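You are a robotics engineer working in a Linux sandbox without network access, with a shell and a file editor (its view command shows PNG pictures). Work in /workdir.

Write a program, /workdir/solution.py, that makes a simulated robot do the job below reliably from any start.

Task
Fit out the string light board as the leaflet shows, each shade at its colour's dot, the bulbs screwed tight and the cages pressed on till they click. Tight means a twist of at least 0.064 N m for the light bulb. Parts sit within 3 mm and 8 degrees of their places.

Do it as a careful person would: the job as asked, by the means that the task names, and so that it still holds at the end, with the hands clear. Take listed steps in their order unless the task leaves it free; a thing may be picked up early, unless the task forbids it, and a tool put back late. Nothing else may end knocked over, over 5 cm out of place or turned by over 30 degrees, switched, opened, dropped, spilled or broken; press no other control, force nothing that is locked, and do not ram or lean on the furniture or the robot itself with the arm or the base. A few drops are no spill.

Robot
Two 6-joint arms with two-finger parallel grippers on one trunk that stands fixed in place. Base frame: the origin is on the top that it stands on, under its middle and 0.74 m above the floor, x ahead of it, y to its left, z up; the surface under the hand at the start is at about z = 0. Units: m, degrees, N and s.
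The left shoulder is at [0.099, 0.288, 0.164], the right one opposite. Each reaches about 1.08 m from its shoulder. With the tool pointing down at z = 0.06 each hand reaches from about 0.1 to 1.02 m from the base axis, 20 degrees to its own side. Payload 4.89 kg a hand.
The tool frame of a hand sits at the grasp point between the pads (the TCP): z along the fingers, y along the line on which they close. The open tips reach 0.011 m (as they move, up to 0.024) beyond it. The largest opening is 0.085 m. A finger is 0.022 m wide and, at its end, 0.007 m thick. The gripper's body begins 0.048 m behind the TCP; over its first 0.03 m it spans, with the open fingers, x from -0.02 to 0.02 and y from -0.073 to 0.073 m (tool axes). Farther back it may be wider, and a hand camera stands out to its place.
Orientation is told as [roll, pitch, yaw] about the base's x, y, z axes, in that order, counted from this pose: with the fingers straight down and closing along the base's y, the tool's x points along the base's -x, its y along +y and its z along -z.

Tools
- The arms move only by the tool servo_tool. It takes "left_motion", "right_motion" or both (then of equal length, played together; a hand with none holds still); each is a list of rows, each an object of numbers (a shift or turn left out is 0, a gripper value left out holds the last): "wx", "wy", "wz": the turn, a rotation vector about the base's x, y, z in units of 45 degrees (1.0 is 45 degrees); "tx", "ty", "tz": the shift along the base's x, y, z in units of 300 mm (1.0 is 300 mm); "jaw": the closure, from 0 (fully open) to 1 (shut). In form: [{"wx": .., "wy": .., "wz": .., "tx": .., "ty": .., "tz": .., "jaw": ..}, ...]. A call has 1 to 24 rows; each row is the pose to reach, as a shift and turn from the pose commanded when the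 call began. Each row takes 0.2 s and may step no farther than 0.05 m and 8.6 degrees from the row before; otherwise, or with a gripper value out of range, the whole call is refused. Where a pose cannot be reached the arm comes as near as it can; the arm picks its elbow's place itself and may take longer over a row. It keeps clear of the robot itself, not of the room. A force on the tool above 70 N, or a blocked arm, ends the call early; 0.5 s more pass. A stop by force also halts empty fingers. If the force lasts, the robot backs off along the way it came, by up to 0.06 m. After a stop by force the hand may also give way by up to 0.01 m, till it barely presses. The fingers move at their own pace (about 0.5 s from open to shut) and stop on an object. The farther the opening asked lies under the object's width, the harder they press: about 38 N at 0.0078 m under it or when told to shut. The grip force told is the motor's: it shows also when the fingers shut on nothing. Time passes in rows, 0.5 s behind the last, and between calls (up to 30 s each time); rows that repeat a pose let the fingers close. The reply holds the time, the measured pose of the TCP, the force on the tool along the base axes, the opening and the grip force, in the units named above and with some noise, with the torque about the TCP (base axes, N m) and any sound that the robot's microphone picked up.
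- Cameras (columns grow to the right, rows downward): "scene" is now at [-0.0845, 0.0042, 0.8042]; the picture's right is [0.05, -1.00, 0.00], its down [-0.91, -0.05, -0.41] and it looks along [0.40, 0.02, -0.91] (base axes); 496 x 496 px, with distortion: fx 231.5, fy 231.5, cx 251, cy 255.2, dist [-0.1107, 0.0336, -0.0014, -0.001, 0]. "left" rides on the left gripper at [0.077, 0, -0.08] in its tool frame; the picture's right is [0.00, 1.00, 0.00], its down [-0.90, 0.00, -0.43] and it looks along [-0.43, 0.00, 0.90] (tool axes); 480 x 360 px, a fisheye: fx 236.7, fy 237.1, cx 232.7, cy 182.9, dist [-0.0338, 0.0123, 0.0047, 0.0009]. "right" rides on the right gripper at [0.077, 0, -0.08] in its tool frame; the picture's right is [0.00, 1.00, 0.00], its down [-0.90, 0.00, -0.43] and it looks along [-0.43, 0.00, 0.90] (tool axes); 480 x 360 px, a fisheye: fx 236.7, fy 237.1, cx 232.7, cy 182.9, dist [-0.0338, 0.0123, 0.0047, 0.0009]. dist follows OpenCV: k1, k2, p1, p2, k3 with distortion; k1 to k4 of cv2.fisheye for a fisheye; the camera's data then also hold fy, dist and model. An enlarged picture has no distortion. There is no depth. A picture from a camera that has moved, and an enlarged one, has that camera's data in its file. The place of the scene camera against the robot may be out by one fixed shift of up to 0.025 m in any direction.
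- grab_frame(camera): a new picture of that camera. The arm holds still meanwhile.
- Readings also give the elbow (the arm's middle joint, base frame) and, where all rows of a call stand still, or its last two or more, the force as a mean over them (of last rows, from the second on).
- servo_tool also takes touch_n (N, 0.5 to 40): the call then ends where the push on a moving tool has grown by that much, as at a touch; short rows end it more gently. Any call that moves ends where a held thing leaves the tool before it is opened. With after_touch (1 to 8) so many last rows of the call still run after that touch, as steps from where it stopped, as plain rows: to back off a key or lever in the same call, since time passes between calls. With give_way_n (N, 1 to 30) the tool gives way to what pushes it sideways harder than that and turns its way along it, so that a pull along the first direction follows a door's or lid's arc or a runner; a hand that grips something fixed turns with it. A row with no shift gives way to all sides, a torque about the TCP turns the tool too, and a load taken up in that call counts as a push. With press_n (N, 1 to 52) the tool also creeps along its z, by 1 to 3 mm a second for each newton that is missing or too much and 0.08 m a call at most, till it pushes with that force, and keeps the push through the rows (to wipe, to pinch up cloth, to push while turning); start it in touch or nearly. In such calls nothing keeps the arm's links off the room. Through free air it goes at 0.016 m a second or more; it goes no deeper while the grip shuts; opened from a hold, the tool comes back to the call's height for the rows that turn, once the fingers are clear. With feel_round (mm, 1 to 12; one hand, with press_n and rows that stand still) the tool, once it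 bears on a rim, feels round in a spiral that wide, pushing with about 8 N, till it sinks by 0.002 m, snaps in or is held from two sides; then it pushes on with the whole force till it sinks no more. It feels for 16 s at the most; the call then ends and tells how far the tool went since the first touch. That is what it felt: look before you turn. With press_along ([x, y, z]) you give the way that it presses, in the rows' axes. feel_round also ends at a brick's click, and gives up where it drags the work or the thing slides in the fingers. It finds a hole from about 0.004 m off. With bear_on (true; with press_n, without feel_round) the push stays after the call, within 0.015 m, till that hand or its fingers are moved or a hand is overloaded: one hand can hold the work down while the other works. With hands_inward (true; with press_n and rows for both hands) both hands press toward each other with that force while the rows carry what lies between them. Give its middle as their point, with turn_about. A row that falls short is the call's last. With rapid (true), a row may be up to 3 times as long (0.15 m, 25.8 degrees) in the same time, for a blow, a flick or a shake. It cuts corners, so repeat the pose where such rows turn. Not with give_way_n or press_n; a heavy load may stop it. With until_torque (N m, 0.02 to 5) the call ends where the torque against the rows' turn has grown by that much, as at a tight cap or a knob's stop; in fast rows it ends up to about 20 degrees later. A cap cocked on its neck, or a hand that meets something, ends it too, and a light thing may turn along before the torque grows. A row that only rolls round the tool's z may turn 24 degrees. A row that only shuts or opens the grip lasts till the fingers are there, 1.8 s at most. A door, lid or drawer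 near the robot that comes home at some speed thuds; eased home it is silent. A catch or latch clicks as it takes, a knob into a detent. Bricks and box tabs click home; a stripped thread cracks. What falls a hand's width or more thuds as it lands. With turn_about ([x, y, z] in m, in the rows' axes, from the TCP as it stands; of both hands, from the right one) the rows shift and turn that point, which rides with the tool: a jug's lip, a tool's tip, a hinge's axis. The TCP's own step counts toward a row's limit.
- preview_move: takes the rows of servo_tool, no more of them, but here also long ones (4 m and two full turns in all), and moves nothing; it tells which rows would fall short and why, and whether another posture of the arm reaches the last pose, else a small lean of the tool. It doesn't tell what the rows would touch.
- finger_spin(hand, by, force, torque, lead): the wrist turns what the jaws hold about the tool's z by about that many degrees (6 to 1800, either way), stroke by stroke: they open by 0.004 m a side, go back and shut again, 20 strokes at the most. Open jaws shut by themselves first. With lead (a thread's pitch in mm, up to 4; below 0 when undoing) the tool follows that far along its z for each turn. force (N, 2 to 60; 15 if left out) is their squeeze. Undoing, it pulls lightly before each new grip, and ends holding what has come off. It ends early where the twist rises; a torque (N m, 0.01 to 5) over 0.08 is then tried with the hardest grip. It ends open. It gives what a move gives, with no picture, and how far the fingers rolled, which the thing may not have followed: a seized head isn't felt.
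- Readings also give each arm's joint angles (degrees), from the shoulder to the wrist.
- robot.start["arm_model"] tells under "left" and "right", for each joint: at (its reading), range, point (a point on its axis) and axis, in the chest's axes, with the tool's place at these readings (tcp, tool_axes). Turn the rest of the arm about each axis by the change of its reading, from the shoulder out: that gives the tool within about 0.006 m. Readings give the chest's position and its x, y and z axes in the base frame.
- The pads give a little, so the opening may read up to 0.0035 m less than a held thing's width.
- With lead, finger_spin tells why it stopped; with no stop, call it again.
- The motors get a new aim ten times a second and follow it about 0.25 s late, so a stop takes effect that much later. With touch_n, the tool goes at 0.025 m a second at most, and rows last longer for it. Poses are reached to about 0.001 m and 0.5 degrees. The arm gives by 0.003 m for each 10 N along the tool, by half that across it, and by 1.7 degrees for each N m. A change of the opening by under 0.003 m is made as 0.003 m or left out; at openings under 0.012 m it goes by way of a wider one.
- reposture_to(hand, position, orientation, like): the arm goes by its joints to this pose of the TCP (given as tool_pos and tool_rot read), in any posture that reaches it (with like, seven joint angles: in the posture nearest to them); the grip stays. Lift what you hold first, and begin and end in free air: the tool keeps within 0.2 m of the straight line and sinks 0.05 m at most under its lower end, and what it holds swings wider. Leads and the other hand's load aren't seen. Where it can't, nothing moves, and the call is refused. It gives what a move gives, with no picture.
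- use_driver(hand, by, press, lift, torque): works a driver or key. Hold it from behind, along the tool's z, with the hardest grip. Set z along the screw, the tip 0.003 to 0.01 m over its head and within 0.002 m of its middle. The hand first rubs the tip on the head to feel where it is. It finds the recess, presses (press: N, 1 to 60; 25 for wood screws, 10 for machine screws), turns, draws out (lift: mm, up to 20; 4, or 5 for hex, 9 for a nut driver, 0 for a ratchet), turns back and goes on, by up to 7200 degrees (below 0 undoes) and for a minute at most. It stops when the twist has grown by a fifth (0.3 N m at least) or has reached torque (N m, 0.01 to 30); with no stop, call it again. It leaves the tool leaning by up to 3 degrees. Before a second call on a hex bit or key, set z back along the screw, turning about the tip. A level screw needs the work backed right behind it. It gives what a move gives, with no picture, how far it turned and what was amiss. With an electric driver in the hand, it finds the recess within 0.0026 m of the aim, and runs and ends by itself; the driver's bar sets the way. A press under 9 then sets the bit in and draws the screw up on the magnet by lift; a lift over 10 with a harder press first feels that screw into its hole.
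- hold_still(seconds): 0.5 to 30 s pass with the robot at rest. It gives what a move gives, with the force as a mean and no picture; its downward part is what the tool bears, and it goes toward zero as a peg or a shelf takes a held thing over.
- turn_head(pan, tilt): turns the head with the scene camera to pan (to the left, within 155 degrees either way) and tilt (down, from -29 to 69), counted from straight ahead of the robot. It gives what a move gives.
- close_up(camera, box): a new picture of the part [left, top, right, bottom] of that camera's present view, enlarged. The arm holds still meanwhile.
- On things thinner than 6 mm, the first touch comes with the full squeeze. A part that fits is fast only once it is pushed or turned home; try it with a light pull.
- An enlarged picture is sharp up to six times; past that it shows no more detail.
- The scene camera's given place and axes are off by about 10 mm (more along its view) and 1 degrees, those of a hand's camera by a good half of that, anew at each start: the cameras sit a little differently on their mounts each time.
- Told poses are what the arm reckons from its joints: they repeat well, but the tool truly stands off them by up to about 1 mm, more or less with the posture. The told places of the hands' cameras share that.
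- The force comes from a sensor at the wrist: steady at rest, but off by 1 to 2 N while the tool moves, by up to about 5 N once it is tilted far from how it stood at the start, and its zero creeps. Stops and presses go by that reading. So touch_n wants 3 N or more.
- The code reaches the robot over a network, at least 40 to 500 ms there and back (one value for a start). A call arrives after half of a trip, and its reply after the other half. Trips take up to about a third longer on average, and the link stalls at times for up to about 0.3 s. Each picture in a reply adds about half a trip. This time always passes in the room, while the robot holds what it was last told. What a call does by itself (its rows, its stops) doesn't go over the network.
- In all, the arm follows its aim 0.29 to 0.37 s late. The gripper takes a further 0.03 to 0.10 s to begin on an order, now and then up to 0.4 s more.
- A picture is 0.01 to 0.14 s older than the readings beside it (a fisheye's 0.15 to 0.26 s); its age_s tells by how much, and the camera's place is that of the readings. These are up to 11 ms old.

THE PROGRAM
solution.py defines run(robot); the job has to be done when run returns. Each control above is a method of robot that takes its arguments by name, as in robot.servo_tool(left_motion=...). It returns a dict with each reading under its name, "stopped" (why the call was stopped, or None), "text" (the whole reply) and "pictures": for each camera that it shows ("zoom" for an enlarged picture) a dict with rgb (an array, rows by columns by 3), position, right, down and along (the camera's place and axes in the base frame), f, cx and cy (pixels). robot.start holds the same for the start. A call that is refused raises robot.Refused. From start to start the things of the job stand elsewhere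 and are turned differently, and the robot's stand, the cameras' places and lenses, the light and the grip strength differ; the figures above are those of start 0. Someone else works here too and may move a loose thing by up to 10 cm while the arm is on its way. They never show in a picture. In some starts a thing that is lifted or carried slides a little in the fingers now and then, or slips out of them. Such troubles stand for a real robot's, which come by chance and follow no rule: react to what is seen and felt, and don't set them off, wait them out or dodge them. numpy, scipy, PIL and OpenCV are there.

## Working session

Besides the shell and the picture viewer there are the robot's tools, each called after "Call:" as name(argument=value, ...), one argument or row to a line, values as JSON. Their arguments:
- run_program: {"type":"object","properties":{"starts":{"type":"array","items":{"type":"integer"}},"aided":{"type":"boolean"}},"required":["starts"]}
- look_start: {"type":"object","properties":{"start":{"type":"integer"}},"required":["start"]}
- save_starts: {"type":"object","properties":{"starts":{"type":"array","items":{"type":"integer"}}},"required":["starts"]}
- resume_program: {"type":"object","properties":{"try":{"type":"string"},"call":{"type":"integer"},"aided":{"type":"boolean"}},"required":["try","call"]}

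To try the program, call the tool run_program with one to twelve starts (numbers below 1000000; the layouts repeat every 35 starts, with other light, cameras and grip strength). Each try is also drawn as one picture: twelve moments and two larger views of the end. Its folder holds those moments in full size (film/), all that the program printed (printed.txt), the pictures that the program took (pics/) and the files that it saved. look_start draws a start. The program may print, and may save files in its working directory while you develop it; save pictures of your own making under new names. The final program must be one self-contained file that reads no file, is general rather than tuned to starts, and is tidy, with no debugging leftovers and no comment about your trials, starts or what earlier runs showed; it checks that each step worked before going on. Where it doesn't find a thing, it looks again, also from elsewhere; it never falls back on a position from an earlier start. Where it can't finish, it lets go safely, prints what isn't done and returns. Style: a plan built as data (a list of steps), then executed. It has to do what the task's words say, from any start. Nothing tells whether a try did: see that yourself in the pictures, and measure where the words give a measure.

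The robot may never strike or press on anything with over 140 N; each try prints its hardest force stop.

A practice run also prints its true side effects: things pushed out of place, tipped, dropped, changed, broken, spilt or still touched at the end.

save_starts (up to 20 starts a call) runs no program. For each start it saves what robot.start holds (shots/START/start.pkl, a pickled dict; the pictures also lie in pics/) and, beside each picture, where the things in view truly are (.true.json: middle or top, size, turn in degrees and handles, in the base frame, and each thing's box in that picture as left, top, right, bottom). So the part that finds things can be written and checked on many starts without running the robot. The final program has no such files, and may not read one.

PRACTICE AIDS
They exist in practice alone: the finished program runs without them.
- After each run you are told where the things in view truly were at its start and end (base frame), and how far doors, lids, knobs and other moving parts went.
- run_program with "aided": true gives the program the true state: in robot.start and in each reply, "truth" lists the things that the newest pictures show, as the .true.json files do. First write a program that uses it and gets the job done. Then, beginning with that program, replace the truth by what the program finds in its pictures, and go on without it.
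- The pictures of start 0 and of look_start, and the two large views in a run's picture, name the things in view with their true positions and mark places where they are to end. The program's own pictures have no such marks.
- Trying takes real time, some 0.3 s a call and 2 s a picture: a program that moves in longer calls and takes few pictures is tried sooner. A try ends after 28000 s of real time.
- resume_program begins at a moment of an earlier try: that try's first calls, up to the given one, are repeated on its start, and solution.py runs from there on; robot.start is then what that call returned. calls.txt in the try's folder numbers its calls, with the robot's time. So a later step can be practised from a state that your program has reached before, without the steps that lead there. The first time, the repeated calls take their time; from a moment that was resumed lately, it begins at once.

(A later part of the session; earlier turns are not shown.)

```bash
cd /workdir && cat src/d_find.py
```

```text
# ---------------------------------------------------------------- finding things

TABLE_CENTRE, TABLE_HALF = (0.33, 0.0), (0.34, 0.72)
COLOURLESS = ("metal", "white")    # any edge passes for theirs, so they help to place a part but not to tell it


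def shadow(points, eye, height):
    """Where the rays from the eye through the points meet a level plane."""
    drop = np.maximum(eye[2] - points[:, 2:], 0.02)
    return eye[:2] + (points[:, :2] - eye[:2]) * (eye[2] - height) / drop


def stencil(blot, pose, eye, height, half, pixel):
    """A blot's silhouette on the plane around the pose: positive inside, negative on a band around it."""
    steps = np.round(np.asarray(half) / pixel).astype(int)

    def fill(points):
        corners = (shadow(carry(pose, points), eye, height) - pose[:2, 3]) / pixel + steps
        mask = np.zeros(2 * steps[::-1] + 1, np.uint8)
        return cv2.fillConvexPoly(mask, cv2.convexHull(np.round(16 * corners).astype(np.int32)), 1, shift=4)

    inside = fill(blot.points)
    around = cv2.dilate(inside, cv2.getStructuringElement(cv2.MORPH_ELLIPSE, (7, 7)))
    if blot.holes:
        inside -= np.minimum.reduce([inside] + [fill(hole) for hole in blot.holes])
    around -= inside
    return (blot.weight * (inside / max(inside.sum(), 1) - around / max(around.sum(), 1))).astype(np.float32)


def match(views, blots, poses, reach, half, pixel):
    """Shifts each pose over the table by up to the reach; gives the best shift of each as (score, pose), best first."""
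    centre, height = poses[0][:2, 3], np.mean(carry(poses[0], blots[0].points)[:, 2].clip(0, 0.04))
    half = np.round(np.broadcast_to(half, 2) / pixel) * pixel
    reach = np.round(np.broadcast_to(reach, 2) / pixel) * pixel
    points = grid(centre, half + reach, pixel, height)
    scores, weights = [0.0] * len(poses), [0.0] * len(poses)
    for view in views:
        seen, rgb = view.sees(points).astype(np.float32), view.colours(points)
        for blot in blots:
            like = likeness(blot.colour, rgb).astype(np.float32)
            if blot.colour == "black":    # a cage's windows count as part of it
                like = (like + cv2.morphologyEx(like, cv2.MORPH_CLOSE, np.ones((7, 7)))) / 2
            evidence = (like - 0.5) * seen
            for k, pose in enumerate(poses):
                mask = stencil(blot, pose, view.origin, height, half, pixel)
                scores[k] = scores[k] + cv2.matchTemplate(evidence, mask, cv2.TM_CCORR)
                weights[k] = weights[k] + (cv2.matchTemplate(seen, np.abs(mask), cv2.TM_CCORR) / 2
                                           if seen.min() == 0 else blot.weight)
    found = []
    for pose, score, weight in zip(poses, scores, weights):
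        _, best, _, at = cv2.minMaxLoc((score / np.maximum(weight, 0.8 + 0.3 * (len(views) - 1))).astype(np.float32))
        found.append((best, shift(*(np.array(at) * pixel - reach)) @ pose))
    return sorted(found, key=lambda item: -item[0])


def find_flat(views, blots, half, centre=TABLE_CENTRE, reach=(0.3, 0.45), pixel=0.004):
    """The best place of the board, the tray or the leaflet, which all stand across the table."""
    poses = [shift(*centre) @ turn(z=yaw) for yaw in range(-24, 25, 4)]
    pose = match(views, blots, poses, reach, half, pixel)[0][1]
    return match(views, blots, [pose @ turn(z=yaw) for yaw in np.arange(-3, 3.1)], 0.012, half, pixel * 0.6)[0]


def edge_offsets(view, points, normals, colours, reach):
    """How far outside each point, along its normal, a patch of its colour ends; and how plain that edge is."""
    pixel = view.pixel_size(points)[:, None]
    count = int(2 * max(reach / np.median(pixel), 2)) + 6
    offsets = np.arange(-count, count + 1) * pixel / 2
    rgb = view.colours(points[:, None] + offsets[..., None] * normals[:, None])
    like = np.zeros(offsets.shape)
    for colour in set(colours):
        like[colours == colour] = likeness(colour, rgb[colours == colour])
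    change = np.linalg.norm(rgb[:, 8:-4] - rgb[:, 4:-8], axis=-1)
    inside, outside = np.maximum(like[:, :-12], like[:, 2:-10]), np.minimum(like[:, 12:], like[:, 10:-2])
    plain = np.where(np.isin(colours, COLOURLESS)[:, None], 0.3, np.clip(inside - outside, 0, 1) + 0.1 * inside)
    offsets = offsets[:, 6:-6]
    strength = change * plain * np.exp(-0.5 * (offsets / np.maximum(reach, 2 * pixel)) ** 2)
    rows, peak = np.arange(len(points)), strength.argmax(axis=1)
    near = np.abs(np.arange(offsets.shape[1]) - peak[:, None]) <= 3
    top = np.maximum(change - 0.75 * change[rows, peak][:, None], 0) * near + 1e-9 * near
    return dot(top, offsets) / top.sum(axis=1), np.minimum(change[rows, peak] * plain[rows, peak] / 0.06, 1)


def robust_step(jacobian, offsets, weights, scale, prior_rows, prior_offsets):
    """The least-squares step that heeds the prior and gives little weight to offsets far beyond the scale."""
    step = np.zeros(jacobian.shape[1])
    for _ in range(6):
        trust = weights / (1 + ((offsets - jacobian @ step) / scale) ** 2) ** 2 / (3 * scale) ** 2
        step = np.linalg.solve((jacobian.T * trust) @ jacobian + prior_rows.T @ prior_rows,
                               (jacobian.T * trust) @ offsets + prior_rows.T @ prior_offsets)
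    return step


def nudged(pose, step):
    """The pose shifted, and turned about its own origin, by a step in base axes."""
    moved = turn(*np.degrees(step[3:6])) @ pose
    moved[:3, 3] = pose[:3, 3] + step[:3]
    return moved


def fit(views, outline, pose, spread, axes=np.eye(3), reach=0.005):
    """Moves a pose till its outline lies on the edges in the views; gives it with the share of edges found.

    spread: how far it may shift along (m) and turn about (degrees) each of the axes.
    """
    first, support = pose, 0.0
    prior = np.kron(np.eye(2), axes.T) / np.r_[spread[:3], np.radians(spread[3:])][:, None]
    for share in (1, 0.7, 0.45, 0.3, 0.2, 0.2):
        rows = []
        for view in views:
            points, normals, colours = outline(carry(inverse(pose), view.origin))
            points, normals = carry(pose, points), normals @ pose[:3, :3].T
            seen = view.sees(points)
            if seen.sum() > 5:
                points, normals = points[seen], normals[seen]
                rows.append(np.column_stack([
                    normals, np.cross(points - pose[:3, 3], normals),
                    *edge_offsets(view, points, normals, colours[seen], share * reach),
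                    view.pixel_size(points), ~np.isin(colours[seen], COLOURLESS)]))
        if not rows:
            return first, 0.0
        rows = np.concatenate(rows)
        scale = np.maximum(0.5 * share * reach, 0.6 * rows[:, 8])
        so_far = np.r_[pose[:3, 3] - first[:3, 3], np.radians(turn_between(first, pose))]
        step = robust_step(rows[:, :6], rows[:, 6], rows[:, 7], scale, prior, -prior @ so_far)
        close = np.abs(rows[:, 6] - rows[:, :6] @ step) < np.maximum(0.0007, rows[:, 8])
        pose, support = nudged(pose, step), np.sum(rows[:, 7] * rows[:, 9] * close) / max(rows[:, 9].sum(), 30)
    return pose, support


def best_fit(views, shape, guesses, spread, axes=np.eye(3)):
    """The fit of a part that finds the most edges, from the guesses tried in turn till one is beyond doubt."""
    best = guesses[0], 0.0
    for guess in guesses:
        best = max(best, fit(views, shape.outline, guess, spread, axes), key=lambda item: item[1])
        if best[1] > 1.7 * shape.plain:
            break
    return best


def dot_outline(eye):
    """The rims of the board's five dots."""
    spokes = np.tile(circle(1, 0, 28), (5, 1))
    points = np.repeat([(DOT_X, y, DOT_Z) for y in SOCKET_Y], 28, axis=0) + DOT_RADIUS * spokes
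    normals = unit(np.cross(np.cross(UP, spokes), points - eye))
    return points, normals * np.sign(dot(normals, spokes))[:, None], np.repeat(COLOURS, 28)


def fit_board(views, pose, reach=0.005):
    level = frame((*pose[:2, 3], 0), UP, pose[:3, 0])
    return fit(views, dot_outline, level, (0.02, 0.02, 0.0003, 0.01, 0.01, 5), reach=reach)


def calibrate(views, boards):
    """Corrects a camera's place on its hand from views of the board, each with a rough pose of the board in it.

    Gives the board's pose and the share of the dots' edges that agree with it.
    """
    camera, board = views[0].camera, boards[0]
    sightings = [dot_sightings(view, fit_board([view], rough)[0]) for view, rough in zip(views, boards)]

    def errors(step):
        camera.correction = nudged(np.eye(4), step[:6])
        pose = nudged(board, np.r_[step[6:8], 0, 0, 0, step[8]])
        off = [dot(carry(inverse(view.pose) @ pose, points), planes) for view, (points, planes) in zip(views, sightings)]
        return np.concatenate(off + [step[:6] * (0.02, 0.02, 0.02, 0.01, 0.01, 0.01)])

    step = least_squares(errors, np.zeros(9), x_scale=0.01, loss="soft_l1", f_scale=0.001).x
    step = least_squares(errors, step, x_scale=0.01, loss="cauchy", f_scale=0.0003).x
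    agreed = np.sum(np.abs(errors(step)) < 0.0007) / max(len(errors(step)), 200)
    return nudged(board, np.r_[step[6:8], 0, 0, 0, step[8]]), agreed


def dot_sightings(view, board):
    """The rim points of the dots that the view shows plainly, each with the camera-frame plane it was seen in."""
    back = inverse(view.pose)
    rims, normals, colours = dot_outline(carry(inverse(board), view.origin))
    points, normals = carry(board, rims), normals @ board[:3, :3].T
    offsets, weights = edge_offsets(view, points, normals, colours, 0.002)
    good = view.sees(points) & (weights > 0.5)
    good &= np.repeat(good.reshape(5, -1).mean(axis=1) > 0.6, len(good) // 5)
    rays = unit(carry(back, points + offsets[:, None] * normals))
    normals = normals @ back[:3, :3].T
    return rims[good], unit(normals - dot(normals, rays)[:, None] * rays)[good]


def resting_poses(shape, centre, anyhow=False):
    """The ways a part usually rests at a place on the table; with anyhow, also on top of things and leaning."""
    def lying(tilt, height, step=15):
        return [frame((*centre[:2], height), (turn(z=yaw) @ turn(y=tilt))[:3, 2]) for yaw in range(0, 360, step)]

    upright = shape.half_length + (0.007 if shape is BULB else 0)
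    poses = [shift(*centre[:2], upright)] + ([] if shape.flat else lying(90, shape.radius))
    if shape is BULB or anyhow:
        poses += lying(45, (shape.half_length + shape.radius * (0.3 if shape is BULB else 1)) * 0.7, 30)
    if anyhow:
        poses += [shift(*centre[:2], shape.half_length + 0.02)] + lying(90, shape.radius + 0.015, 30)
        poses += [frame((*centre[:2], shape.half_length), -UP)]
    return poses


def locate(view, shape, pose):
    """The exact pose of a part that is about at this pose, or None if the view doesn't show it there."""
    half = 1.6 * shape.size + 0.012
    for anyhow in (False, True):
        likely = match([view], shape.blots, resting_poses(shape, pose[:3, 3], anyhow), 0.02, half, 0.002)
        guesses = [pose] + [guess for _, guess in likely[:4 if anyhow else 2]]
        found, support = best_fit([view], shape, guesses, (0.008, 0.008, 0.004, 12, 12, 12))
        if support > shape.plain:
            return settled(view, shape, found)
    return None


def settled(view, shape, pose):
    """A pose that is nearly one of rest on the table is fitted again as just that."""
    if shape is RING and pose[2, 2] < 0:
        pose = pose @ turn(x=180)
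    standing = resting_poses(shape, pose[:3, 3])[0]
    for rest in (standing, frame((*pose[:2, 3], shape.radius), pose[:3, 2] * (1, 1, 0))):
        if abs(rest[2, 3] - pose[2, 3]) < 0.0035 and angle_between(rest[:3, 2], pose[:3, 2]) < 7:
            return fit([view], shape.outline, rest, (0.005, 0.005, 0.0001, 0.1, 0.1, 8), reach=0.003)[0]
    return pose


def best_views(views, point, count=3):
    """The views that look most steeply at the point and see all round it."""
    around = point + circle(0.025, 0, 8)
    useful = [view for view in views if view.sees(around).sum() >= 6]
    return sorted(useful, key=lambda view: angle_between(view.origin - point, UP))[:count]


def plan_map(views, colour, points, steepness=6):
    """The likeness to a colour on a grid, as a mean over the views that see each point, the steep ones foremost."""
    total, weight = 0.0, 1e-6
    for view in views:
        steep = unit(view.origin - points)[..., 2] ** steepness * view.sees(points)
        total, weight = total + steep * likeness(colour, view.colours(points)), weight + steep
    return (total / weight).astype(np.float32)


def find_parts(views, shape, ignore, anyhow):
    """The poses that parts of a shape may have as (score, pose); none inside the solids to be ignored."""
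    pixel = 0.003
    points = grid(TABLE_CENTRE, TABLE_HALF, pixel, 0.8 * shape.half_length)
    width = int(1.7 * shape.radius / pixel) | 1
    blobs = cv2.blur(plan_map(views, shape.colour, points), (width, width))
    blobs[distances(points, ignore) < 0] = 0
    found = []
    for _ in range(30):
        _, best, _, (column, row) = cv2.minMaxLoc(blobs)
        if best < (0.12 if shape is RING else 0.25):
            break
        seed = points[row, column]
        cv2.circle(blobs, (column, row), int((shape.radius + 0.008) / pixel), 0, -1)
        steep = best_views(views, seed)
        if steep:
            found += match(steep, shape.blots, resting_poses(shape, seed, anyhow), 0.024, 1.6 * shape.size + 0.012, 0.002)
    return [(score, pose) for score, pose in found if score > 0.15 and distances(pose[:3, 3], ignore) > 0]


def find_clutter(views, known):
    """Boxes round whatever else stands on the table."""
    pixel, height = 0.004, 0.07
    points = grid(TABLE_CENTRE, TABLE_HALF, pixel, 0.008)
    like = plan_map(views, "anything", points, 2)
    glare = np.minimum(cv2.morphologyEx(like, cv2.MORPH_OPEN, np.ones((13, 13))), 0.5)
    taken = (like > 0.5 + 0.7 * glare) & (distances(points, known) > 0.02)
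    taken = cv2.morphologyEx(taken.astype(np.uint8), cv2.MORPH_OPEN, np.ones((3, 3)))
    boxes = []
    for contour in cv2.findContours(taken, cv2.RETR_EXTERNAL, cv2.CHAIN_APPROX_SIMPLE)[0]:
        middle, size, yaw = cv2.minAreaRect(contour)
        pose = shift(*(points[0, 0, :2] + pixel * np.array(middle)), height / 2) @ turn(z=yaw)
        boxes.append(Solid(pose, (*(pixel * np.array(size) / 2), height / 2), pixel))
    return boxes
```

```bash
cd /workdir && cat src/e_rig.py
```

```text
# ---------------------------------------------------------------- moving the hands

ROOM_MARGIN = 0.014    # kept from things on the way
BODY_MARGIN = 0.012    # kept from the robot itself
FULL_OPENING = 0.085


class Hand:
    """A hand's readings, what it was last told, and what it holds."""

    def __init__(self, name, side, start):
        self.name, self.arm = name, Arm(side)
        self.read(start)
        self.aim = self.pose
        self.opening = min(self.width, FULL_OPENING)
        self.camera = Camera(start["pictures"][name], self.pose)
        self.load = None     # the shape of the part in the fingers
        self.grasp = None    # that part's pose in the tool frame

    def read(self, reply):
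        self.pose = shift(*reply[self.name + "_tool_pos"])
        self.pose[:3, :3] = Rotation.from_euler("xyz", reply[self.name + "_tool_rot"], degrees=True).as_matrix()
        self.pose = self.pose @ turn(y=180)
        self.width = reply[self.name + "_grip_width"]
        self.squeeze = reply[self.name + "_gripper_force"]
        self.twist = reply[self.name + "_wrist_torque"][2]

    def holds(self):
        return self.squeeze > 0.8 and self.width > 0.01

    def balls(self):
        """The gripper and its load as balls in the tool frame."""
        load = [] if self.load is None else [moved_balls(self.grasp, self.load.balls)]
        return np.concatenate([gripper_balls(self.opening)] + load)

    def body(self, pose=None):
        """The arm and the gripper as two sets of balls in the base frame."""
        pose = self.aim if pose is None else pose
        return self.arm.posture(pose[None])[2][0], moved_balls(pose, gripper_balls(self.opening))


def thin_out(poses, step, degrees=8.0):
    """As few of the poses as keep each row's shift and turn within the limits."""
    kept, last = [], poses[0]
    for before, pose in zip(poses, poses[1:]):
        if not near(last, pose, step, degrees):
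            kept.append(before)
            last = before
    return kept + [poses[-1]]


def ways_between(arm, start, goal):
    """Ways to try, the lowest first; each leg comes with how fast the room must widen from the way's ends."""
    yield [(arm.leg(start, goal), 0.3)]
    for height in (0.10, 0.125, 0.15, 0.18, 0.22, 0.27, 0.33, 0.40):
        a, b = raised(start, height), raised(goal, height)
        rise, sink = (arm.leg(start, a), 0), (arm.leg(b, goal), 0)
        for swing in (False, True):
            yield [rise, (arm.leg(a, b, swing), 0.3), sink]
        for x in (0.34, 0.24):
            via = hand_pose((x, (a[1, 3] + b[1, 3]) / 2, (a[2, 3] + b[2, 3]) / 2))
            yield [rise, (arm.leg(a, via), 0.3), (arm.leg(via, b), 0.3), sink]


class Rig:
    """The robot: plans clear ways for the hands and sends the rows."""

    def __init__(self, robot):
        self.robot = robot
        self.hands = (Hand("left", 1, robot.start), Hand("right", -1, robot.start))
        self.heard = ""

    def other(self, hand):
        return self.hands[hand is self.hands[0]]

    def call(self, tool, **arguments):
        try:
            reply = getattr(self.robot, tool)(**arguments)
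        except self.robot.Refused as refusal:
            raise Setback(f"{tool} was refused: {refusal}") from refusal
        if "left_tool_pos" in reply:
            for hand in self.hands:
                hand.read(reply)
        self.heard += " " + str(reply.get("heard") or "")
        return reply

    def clearance(self, hand, poses, solids, balls=None, other_pose=None):
        """For each pose the gaps to the solids and to the robot itself; the latter is -1 where it is out of reach.

        The robot shuns its own arms from some way off, and the gaps are lessened by that much.
        """
        _, able, arm = hand.arm.posture(poses)
        tool = moved_balls(poses, hand.balls() if balls is None else balls)
        moving = np.concatenate([arm[:, 6:], tool], axis=1)
        other_arm, other_tool = self.other(hand).body(other_pose)
        body = np.minimum.reduce([
            gap_to(moving, HEAD_POST),
            gap_between(np.concatenate([arm[:, 3:], tool], axis=1), other_arm) - 0.03,
            gap_between(arm[:, 3:], other_tool) - 0.03,
            gap_between(tool, other_tool) + 0.006,
            gap_between(np.concatenate([arm[:, -4:], tool], axis=1), arm[:, :Arm.NEAR_BASE]) - 0.022,
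            gap_between(moved_balls(poses, PALM_BALLS[-2:]), arm[:, Arm.NEAR_BASE:-6])])
        return gap_to(moving, solids), np.where(able, body, -1.0)

    def route(self, hand, goal, solids, balls=None, other_pose=None):
        """The legs of the lowest clear way from the hand's aim to the goal, or None."""
        start = hand.aim
        ends = np.array(self.clearance(hand, np.stack([start, goal]), solids, balls, other_pose)) - 0.001
        if ends[0, 1] < -0.004 or ends[1, 1] < -0.5:
            return None

        def clear(poses, margins, ramp):
            """Close to its ends, a way need have no more room than they have."""
            for some in (poses[k::3] for k in range(min(3, len(poses)))):
                least = [ends[:, k:k + 1] + ramp * np.linalg.norm(some[:, :3, 3] - end[:3, 3], axis=1)
                         for k, end in enumerate((start, goal))]
                if (self.clearance(hand, some, solids, balls, other_pose) < np.minimum(np.minimum(*least), margins)).any():
                    return False
            return True

        for margins in np.array([[[ROOM_MARGIN], [BODY_MARGIN]], [[0.005], [0.0]]]):
            for legs in ways_between(hand.arm, start, goal):
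                if all(clear(poses, margins, ramp) for poses, ramp in legs):
                    return [poses for poses, _ in legs if not np.allclose(poses[0], poses[-1], atol=1e-4)]
        return None

    def follow(self, hand, poses, opening=None, **options):
        """Takes the hand through the poses, one row each; tells whether a touch or a twist ended the move.

        opening: one for all rows, or one for each.
        """
        poses = list(poses)
        openings = list(np.broadcast_to(opening, len(poses)))
        while poses:
            start, aim, rows = hand.aim, hand.aim, []
            while poses and len(rows) < 24 and near(start, aim, np.inf, 150):
                aim, opening = poses.pop(0), openings.pop(0)
                values = np.r_[turn_between(start, aim) / 45, (aim[:3, 3] - start[:3, 3]) / 0.3]
                rows.append(dict(zip(("wx", "wy", "wz", "tx", "ty", "tz"), map(float, values))))
                if opening is not None:
                    rows[-1]["jaw"] = float(np.clip(1 - opening / FULL_OPENING, 0, 1))
            stopped = self.call("servo_tool", **{hand.name + "_motion": rows}, **options)["stopped"]
            hand.opening = hand.opening if opening is None else float(opening)
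            if not stopped and near(hand.pose, aim, 0.012, 6):
                hand.aim = aim
                continue
            hand.aim = hand.pose
            if stopped and "asked" in stopped:
                return True
            raise Setback(stopped or f"the {hand.name} arm fell short")
        return False

    def feel_round(self, hand):
        """Presses lightly downward and feels round for a way in."""
        self.call("servo_tool", **{hand.name + "_motion": [{}] * 3}, press_n=6, press_along=[0, 0, -1], feel_round=4)
        hand.aim = hand.pose

    def slide(self, hand, goal, step=0.015, degrees=8, rest=0, **options):
        """A straight move, with so many rows of rest at its end."""
        count = int(max(np.linalg.norm(goal[:3, 3] - hand.aim[:3, 3]) / step,
                        np.linalg.norm(turn_between(hand.aim, goal)) / degrees)) + 1
        poses = [blend(hand.aim, goal, (k + 1) / count) for k in range(count)]
        touched = self.follow(hand, poses + [goal] * rest, **options)
        if rest:
            hand.aim = hand.pose
        return touched

    def home_in(self, hand, goal):
        """Works off the play of the joints, till the hand's readings are at the goal."""
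        for _ in range(3):
            self.slide(hand, goal, rest=1)
            if near(hand.pose, goal, 0.0006, 1):
                return

    def travel(self, hand, goal, solids, opening=None):
        """Brings the hand to the goal by a clear way and lets it come to rest."""
        if near(hand.aim, goal, 0.002, 1) and opening in (None, hand.opening):
            return
        balls = None if opening is None else gripper_balls(max(opening, hand.opening))
        legs = self.route(hand, goal, solids, balls)
        if legs is None:
            raise Setback(f"no clear way for the {hand.name} hand")
        step = 0.048 if hand.load is None else 0.035
        self.follow(hand, [pose for leg in legs for pose in thin_out(leg, step) + [leg[-1]]] + [goal], opening)
        hand.aim = hand.pose

    def roll(self, hand, degrees, pace=23, lead=0.0, **options):
        """Turns the hand clockwise about its own axis, going ahead by the lead with each full turn."""
        angles = np.linspace(0, degrees, int(abs(degrees) / pace) + 2)[1:]
        return self.follow(hand, [hand.aim @ turn(z=a) @ shift(z=lead * a / 360) for a in angles], **options)

    def grip(self, hand, opening):
        self.follow(hand, [hand.aim] * 3, opening)

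    def mean_twist(self, hand):
        """The torque about the upright at the wrist, as the mean of a few readings."""
        readings = [hand.twist]
        for _ in range(3):
            self.call("hold_still", seconds=0.5)
            readings.append(hand.twist)
        return np.mean(readings)

    def blockers(self, hand):
        """The robot's own parts that may stand in the way of this hand's camera."""
        fingers = np.concatenate([finger_balls(hand.width), PALM_BALLS[:3]])
        return np.concatenate([hand.body(hand.pose)[0][:-6], moved_balls(hand.pose, fingers), *self.other(hand).body()])

    def picture(self, hand, points=None):
        """The hand camera's whole view, or a close-up of the part of it that shows the points."""
        if points is None:
            picture = self.call("grab_frame", camera=hand.name)["pictures"][hand.name]
        else:
            box = hand.camera.box_around(hand.pose, points)
            picture = self.call("close_up", camera=hand.name, box=box)["pictures"]["zoom"]
        return View(picture, hand.camera, hand.pose, self.blockers(hand))
```

```bash
cd /workdir && cat src/f_bench.py
```

```text
# ---------------------------------------------------------------- what is where

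# The height of a part's middle when it has been put on its socket, and of the top that it is lowered over.
SEAT_HEIGHT = {"ring": 0.049, "shade": 0.0617, "bulb": 0.089, "cage": 0.096}
ENTRY_HEIGHT = {"ring": 0.061, "shade": 0.061, "bulb": 0.0705, "cage": 0.117}
TIGHT_HEIGHT = 0.080
STOCK = {RING: 5, BULB: 5, CAGE: 5, **dict.fromkeys(SHADES.values(), 1)}


@dataclass(eq=False)
class Part:
    shape: Shape
    pose: np.ndarray


class Bench:
    """The things on the table, as they were last seen."""

    def __init__(self):
        self.board = self.tray = self.leaflet = None
        self.loose, self.clutter = [], []
        self.fitted = {}       # (shape, socket): the height of that part's middle
        self.not_there = []    # parts that a close look didn't bear out
        self.stale = True

    def seat(self, socket, height):
        return self.board @ shift(0, SOCKET_Y[socket], height)

    def fitted_parts(self):
        return [Part(shape, self.seat(socket, height)) for (shape, socket), height in self.fitted.items()]

    def loose_parts(self, shape):
        return [part for part in self.loose if part.shape is shape]

    def socket_under(self, part):
        """The socket that a loose part lies on, or None."""
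        x, y, z = carry(inverse(self.board), part.pose[:3, 3])
        return next((k for k in range(5) if np.hypot(x, y - SOCKET_Y[k]) < 0.015 and z > 0.045), None)

    def missing(self, shape):
        return STOCK[shape] - sum(part.shape is shape for part in self.loose + self.fitted_parts())

    def bounds(self):
        return [TABLE, wall_at(NEAREST_WALL if self.leaflet is None else self.leaflet[0, 3] + LEAFLET_TO_WALL)]

    def things(self, but=None):
        """Everything on the table as solids."""
        if self.leaflet is None:
            return []
        parts = [part.shape.solid(part.pose) for part in self.loose + self.fitted_parts() if part is not but]
        return (placed(self.board, [PLANK, SWITCH_BOX] + SOCKETS) + placed(self.tray, [TRAY])
                + placed(self.leaflet, LEAFLET) + parts + self.clutter)

    def solids(self):
        return self.things() + self.bounds()

    def cover(self):
        """Balls that enclose the sockets and what is fitted on them."""
        return np.concatenate([moved_balls(self.board, SOCKET_COVER)]
                              + [moved_balls(part.pose, part.shape.cover) for part in self.fitted_parts()])

    def find_board(self, views):
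        score, board = find_flat(best_views(views, np.array([*TABLE_CENTRE, 0]), 6), BOARD_BLOTS, (0.16, 0.27))
        if score < 0.12:
            raise Setback("the board is not to be seen")
        self.board = board

    def find_fixtures(self, views):
        """Finds the board, then the tray and the leaflet behind it."""
        self.find_board(views)
        behind = best_views(views, self.board[:3, 3] + (0.1, 0, 0), 4)
        self.tray = find_flat(behind, TRAY_BLOTS, (0.11, 0.17), self.board[:2, 3] + (0.13, 0), (0.07, 0.2))[1]
        self.leaflet = find_flat(behind, LEAFLET_BLOTS, (0.08, 0.26), self.board[:2, 3] + (0.22, 0), (0.12, 0.22))[1]

    def find_loose(self, views, anyhow):
        """Finds all parts that are still to be fitted, and whatever else is about."""
        for view in views:
            view.blockers = np.concatenate([view.blockers, self.cover()])
        ignore = ARM_FEET + HEAD_POST[:1] + placed(self.leaflet, [Solid(shift(0.2), (0.2, 0.212, 0.3), 0)])
        self.loose = [part for part in self.loose if self.socket_under(part) is not None and part not in self.not_there]
        self.clutter = []
        for shape in STOCK:
            if self.missing(shape):
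                found = [(score + self.likelihood(shape, pose), pose)
                         for score, pose in find_parts(views, shape, ignore, anyhow)]
                for score, pose in sorted(found, key=lambda item: -item[0]):
                    others = [part.shape.solid(part.pose) for part in self.loose_parts(shape)]
                    apart = gap_to(moved_balls(pose, shape.balls), others) > -0.008 and distances(pose[:3, 3], others) > 0.009
                    if score > 0.25 and self.missing(shape) and apart:
                        self.loose.append(Part(shape, pose))
        self.clutter = find_clutter(views, self.things() + self.bounds()[1:] + ignore + HEAD_POST)
        self.stale = False

    def likelihood(self, shape, pose):
        """What speaks for or against a part being at a pose, apart from its looks."""
        tray = placed(self.tray, [TRAY])
        doubt = 0.15 * sum(part.shape is shape and near(part.pose, pose, 0.025, np.inf) for part in self.not_there)
        if shape is BULB and pose[2, 2] > 0.95:
            return (0.15 if distances(pose[:3, 3] * (1, 1, 0) + 0.013 * UP, tray) < -0.008 else -0.3) - doubt
        sunk = gap_to(moved_balls(pose, shape.balls), tray + placed(self.board, [PLANK])) < -0.007
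        return -0.3 * sunk - 0.08 * (0.1 < abs(pose[2, 2]) < 0.95) - doubt


# ---------------------------------------------------------------- ways to take a part

HOVER = 0.065    # how far back from a grasp the hand stops to look
PARKS = [hand_pose((0.12, 0.85, 0.38), 60), hand_pose((0.46, 0.62, 0.38)), hand_pose((-0.16, 0.84, 0.38), 100)]
OFFER_SPOTS = [(0.20, 0, 0.11), (0.23, 0, 0.14), (0.27, 0, 0.17), (0.30, 0, 0.22)]

# grasp: the part's pose in the tool frame; width: the part's there; closed: the opening to ask for.
Hold = namedtuple("Hold", "grasp width closed cost")
Pick = namedtuple("Pick", "merit gap hand part hold tool opening park")


def holds(width, closed, at, depth, tilts, cost=0.0, corner=0.0):
    """Holds that put the point so far along the part's axis at this depth between the pads.

    A tilt of 0 is from the part's top, one of 90 from its side. With a corner, tilted
    fingers take the part that far off their middle, where their tips reach lowest.
    """
    return [Hold(shift(-corner * np.sign(tilt), 0, depth) @ turn(y=180 - tilt) @ shift(z=-at), width, closed, cost)
            for tilt in {sign * tilt for tilt in tilts for sign in (1, -1)}]


HOLDS = {
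    "ring": (holds(0.036, 0.022, -0.0027, 0.0239, [0]) + holds(0.036, 0.022, -0.0027, 0.0239, [15, 30], 0.3, 0.008)
             + holds(0.036, 0.022, 0, 0.012, [90], 0.6)),
    "shade": (holds(0.058, 0.0527, -0.0052, 0.0197, [0]) + holds(0.058, 0.0527, -0.0065, 0.0197, [15, 30], 0.2, 0.008)
              + holds(0.058, 0.0527, 0, 0.005, [90], 0.6) + holds(0.058, 0.0527, 0.0052, 0.0197, [180], 0.6)),
    "bulb": (holds(0.037, 0.033, 0, 0.024, [0]) + holds(0.029, 0.023, -0.019, 0.0075, [75, 90, 105], 0.3)
             + holds(0.029, 0.023, -0.013, 0.015, [180], 0.6)),
    "cage": (holds(0.051, 0.045, 0, 0.022, [0]) + holds(0.051, 0.045, -0.028, 0.004, [75, 90, 105], 0.3)
             + holds(0.051, 0.045, -0.019, 0.004, [90], 0.5) + holds(0.051, 0.045, -0.03, 0.012, [180], 0.6)),
}


def centred(grasp):
    """A grasp as the closed fingers leave it: midway between them, with the part's axis square to their line."""
    axis = grasp[:3, 2] * (1, 0, 1)
    return frame(grasp[:3, 3] * (1, 0, 1), axis, np.cross((0, 1, 0), axis))


def fit_to_place(hand):
    """Whether the part is held enough from its top to be put on a socket."""
    return angle_between(hand.grasp[:3, 2], -UP) < (36 if hand.load.flat else 15)


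def approach(tool, length=HOVER):
    return np.array([tool @ shift(z=-back) for back in np.linspace(0, length, 4)])


def pick_options(bench, hand, part):
    """The ways in which this hand can reach the part, rated by the room that they leave round the gripper."""
    centre = part.pose[:3, 3]
    solids = [solid for solid in bench.things(part) + HEAD_POST + ARM_FEET if distances(centre, [solid]) < 0.2]
    own = frame(centre, part.pose[:3, 2], UP if abs(part.pose[2, 2]) < 0.9 else hand.aim[:3, 0])
    spins = np.array([own @ turn(z=spin) for spin in range(0, 360, 10)])
    in_the_way = distances(centre * (1, 1, 0), placed(bench.board, [PLANK])) < 0
    for hold in HOLDS[part.shape.kind]:
        tools = spins @ inverse(hold.grasp)
        tools = tools[tools[:, 2, 2] < -0.62]
        if not len(tools):
            continue
        tips = box_corners((-0.011, 0.011), np.array([-1, 1]) * (hold.width / 2 + 0.012), (tip_reach(hold.closed),))
        too_low = np.maximum(0.0013 - carry(tools, tips)[..., 2].min(axis=1), 0) / -tools[:, 2, 2]
        tools[:, :3, 3] -= too_low[:, None] * tools[:, :3, 2]
        merit = (2 * in_the_way - hold.cost - 60 * too_low - 0.006 * angle_between(tools[:, :3, 2], -UP)
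                 - 0.0015 * np.linalg.norm(turn_between(hand.aim, tools), axis=1)
                 - 0.4 * max(0, -hand.arm.side * centre[1]) - 0.15 * np.linalg.norm(hand.aim[:3, 3] - centre))
        able = hand.arm.posture(tools)[1] & (too_low < 0.5 * min(part.shape.half_length, part.shape.radius))
        ways = np.array([approach(tool) for tool in tools]).reshape(-1, 4, 4)
        for play, cost in ((0.018, 0), (0.011, 0.15), (0.006, 0.4)):
            gaps = gap_to(moved_balls(ways, gripper_balls(hold.width + play)), solids).reshape(-1, 4)
            gap = gaps.min(axis=1)
            rated = merit - cost + 180 * np.minimum(gap, 0.005) + 20 * np.minimum(gap, 0.02)
            for k in np.flatnonzero(able & (gaps[:, -1] > 0.003)):
                yield Pick(rated[k], gap[k], hand, part, hold, tools[k], hold.width + play, None)


def choose_pick(rig, bench, parts, hands):
    """The best way to take one of the parts, with a place for the other hand meanwhile."""
    options = sorted((pick for part in parts for hand in hands for pick in pick_options(bench, hand, part)),
                     key=lambda pick: -pick.merit)
    best = None
    for pick in options:
        if best and best.merit >= pick.merit - 0.02:
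            break
        hand, other, balls = pick.hand, rig.other(pick.hand), gripper_balls(pick.opening)
        for park in map(other.arm.sided, PARKS):
            room, body = rig.clearance(hand, approach(pick.tool), bench.bounds(), balls, park)
            merit = pick.merit - 30 * max(BODY_MARGIN - body.min(), 0) - 0.02 * (not near(park, other.aim, 0.01, 5))
            if (room.min() > 0 and body.min() > 0.002 and (best is None or merit > best.merit)
                    and rig.route(hand, pick.tool @ shift(z=-HOVER), bench.solids(), balls, park) is not None):
                best = pick._replace(merit=merit, park=park)
    if best is None:
        raise Setback(f"no way to take a {parts[0].shape.kind}")
    return best


def offer_options(giver):
    """Turns of the giving hand that point its part's top at the other hand, both leaning alike; best first."""
    side, options = giver.arm.side, []
    for lean in (30, 45, 60, 75, 90):
        for swing in (0, -25, 25):
            wanted = (turn(z=swing) @ turn(x=side * lean))[:3, 2]
            for roll in range(0, 360, 15):
                tool = turn(z=swing) @ turn(x=-side * lean) @ hand_pose((0, 0, 0), roll)
                options.append((angle_between((tool @ giver.grasp)[:3, 2], wanted) + 0.3 * abs(swing), tool))
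    return [tool for cost, tool in sorted(options, key=lambda item: item[0]) if cost < 40]


def choose_offer(rig, bench, giver, opening):
    """Where the giver is to hold its part, and where the other hand then takes it from the top."""
    taker, solids, options = rig.other(giver), bench.solids(), offer_options(giver)
    top = inverse(HOLDS[giver.load.kind][0].grasp)
    for spot in OFFER_SPOTS:
        for tool in options:
            offer = shift(*(spot - (tool @ giver.grasp)[:3, 3])) @ tool
            room, body = rig.clearance(giver, approach(offer), solids)
            if room.min() < ROOM_MARGIN or body.min() < BODY_MARGIN:
                continue
            takes = [offer @ giver.grasp @ turn(z=spin) @ top for spin in range(0, 360, 30)]
            ways = np.concatenate([approach(take) for take in takes])
            room, body = rig.clearance(taker, ways, solids, gripper_balls(opening), offer)
            gaps = np.minimum(room - 0.003, body).reshape(-1, 4).min(axis=1)
            if gaps.max() > 0.011 and rig.route(giver, offer, solids) is not None:
                return offer, takes[gaps.argmax()]
    raise Setback("no way to pass the part to the other hand")
```

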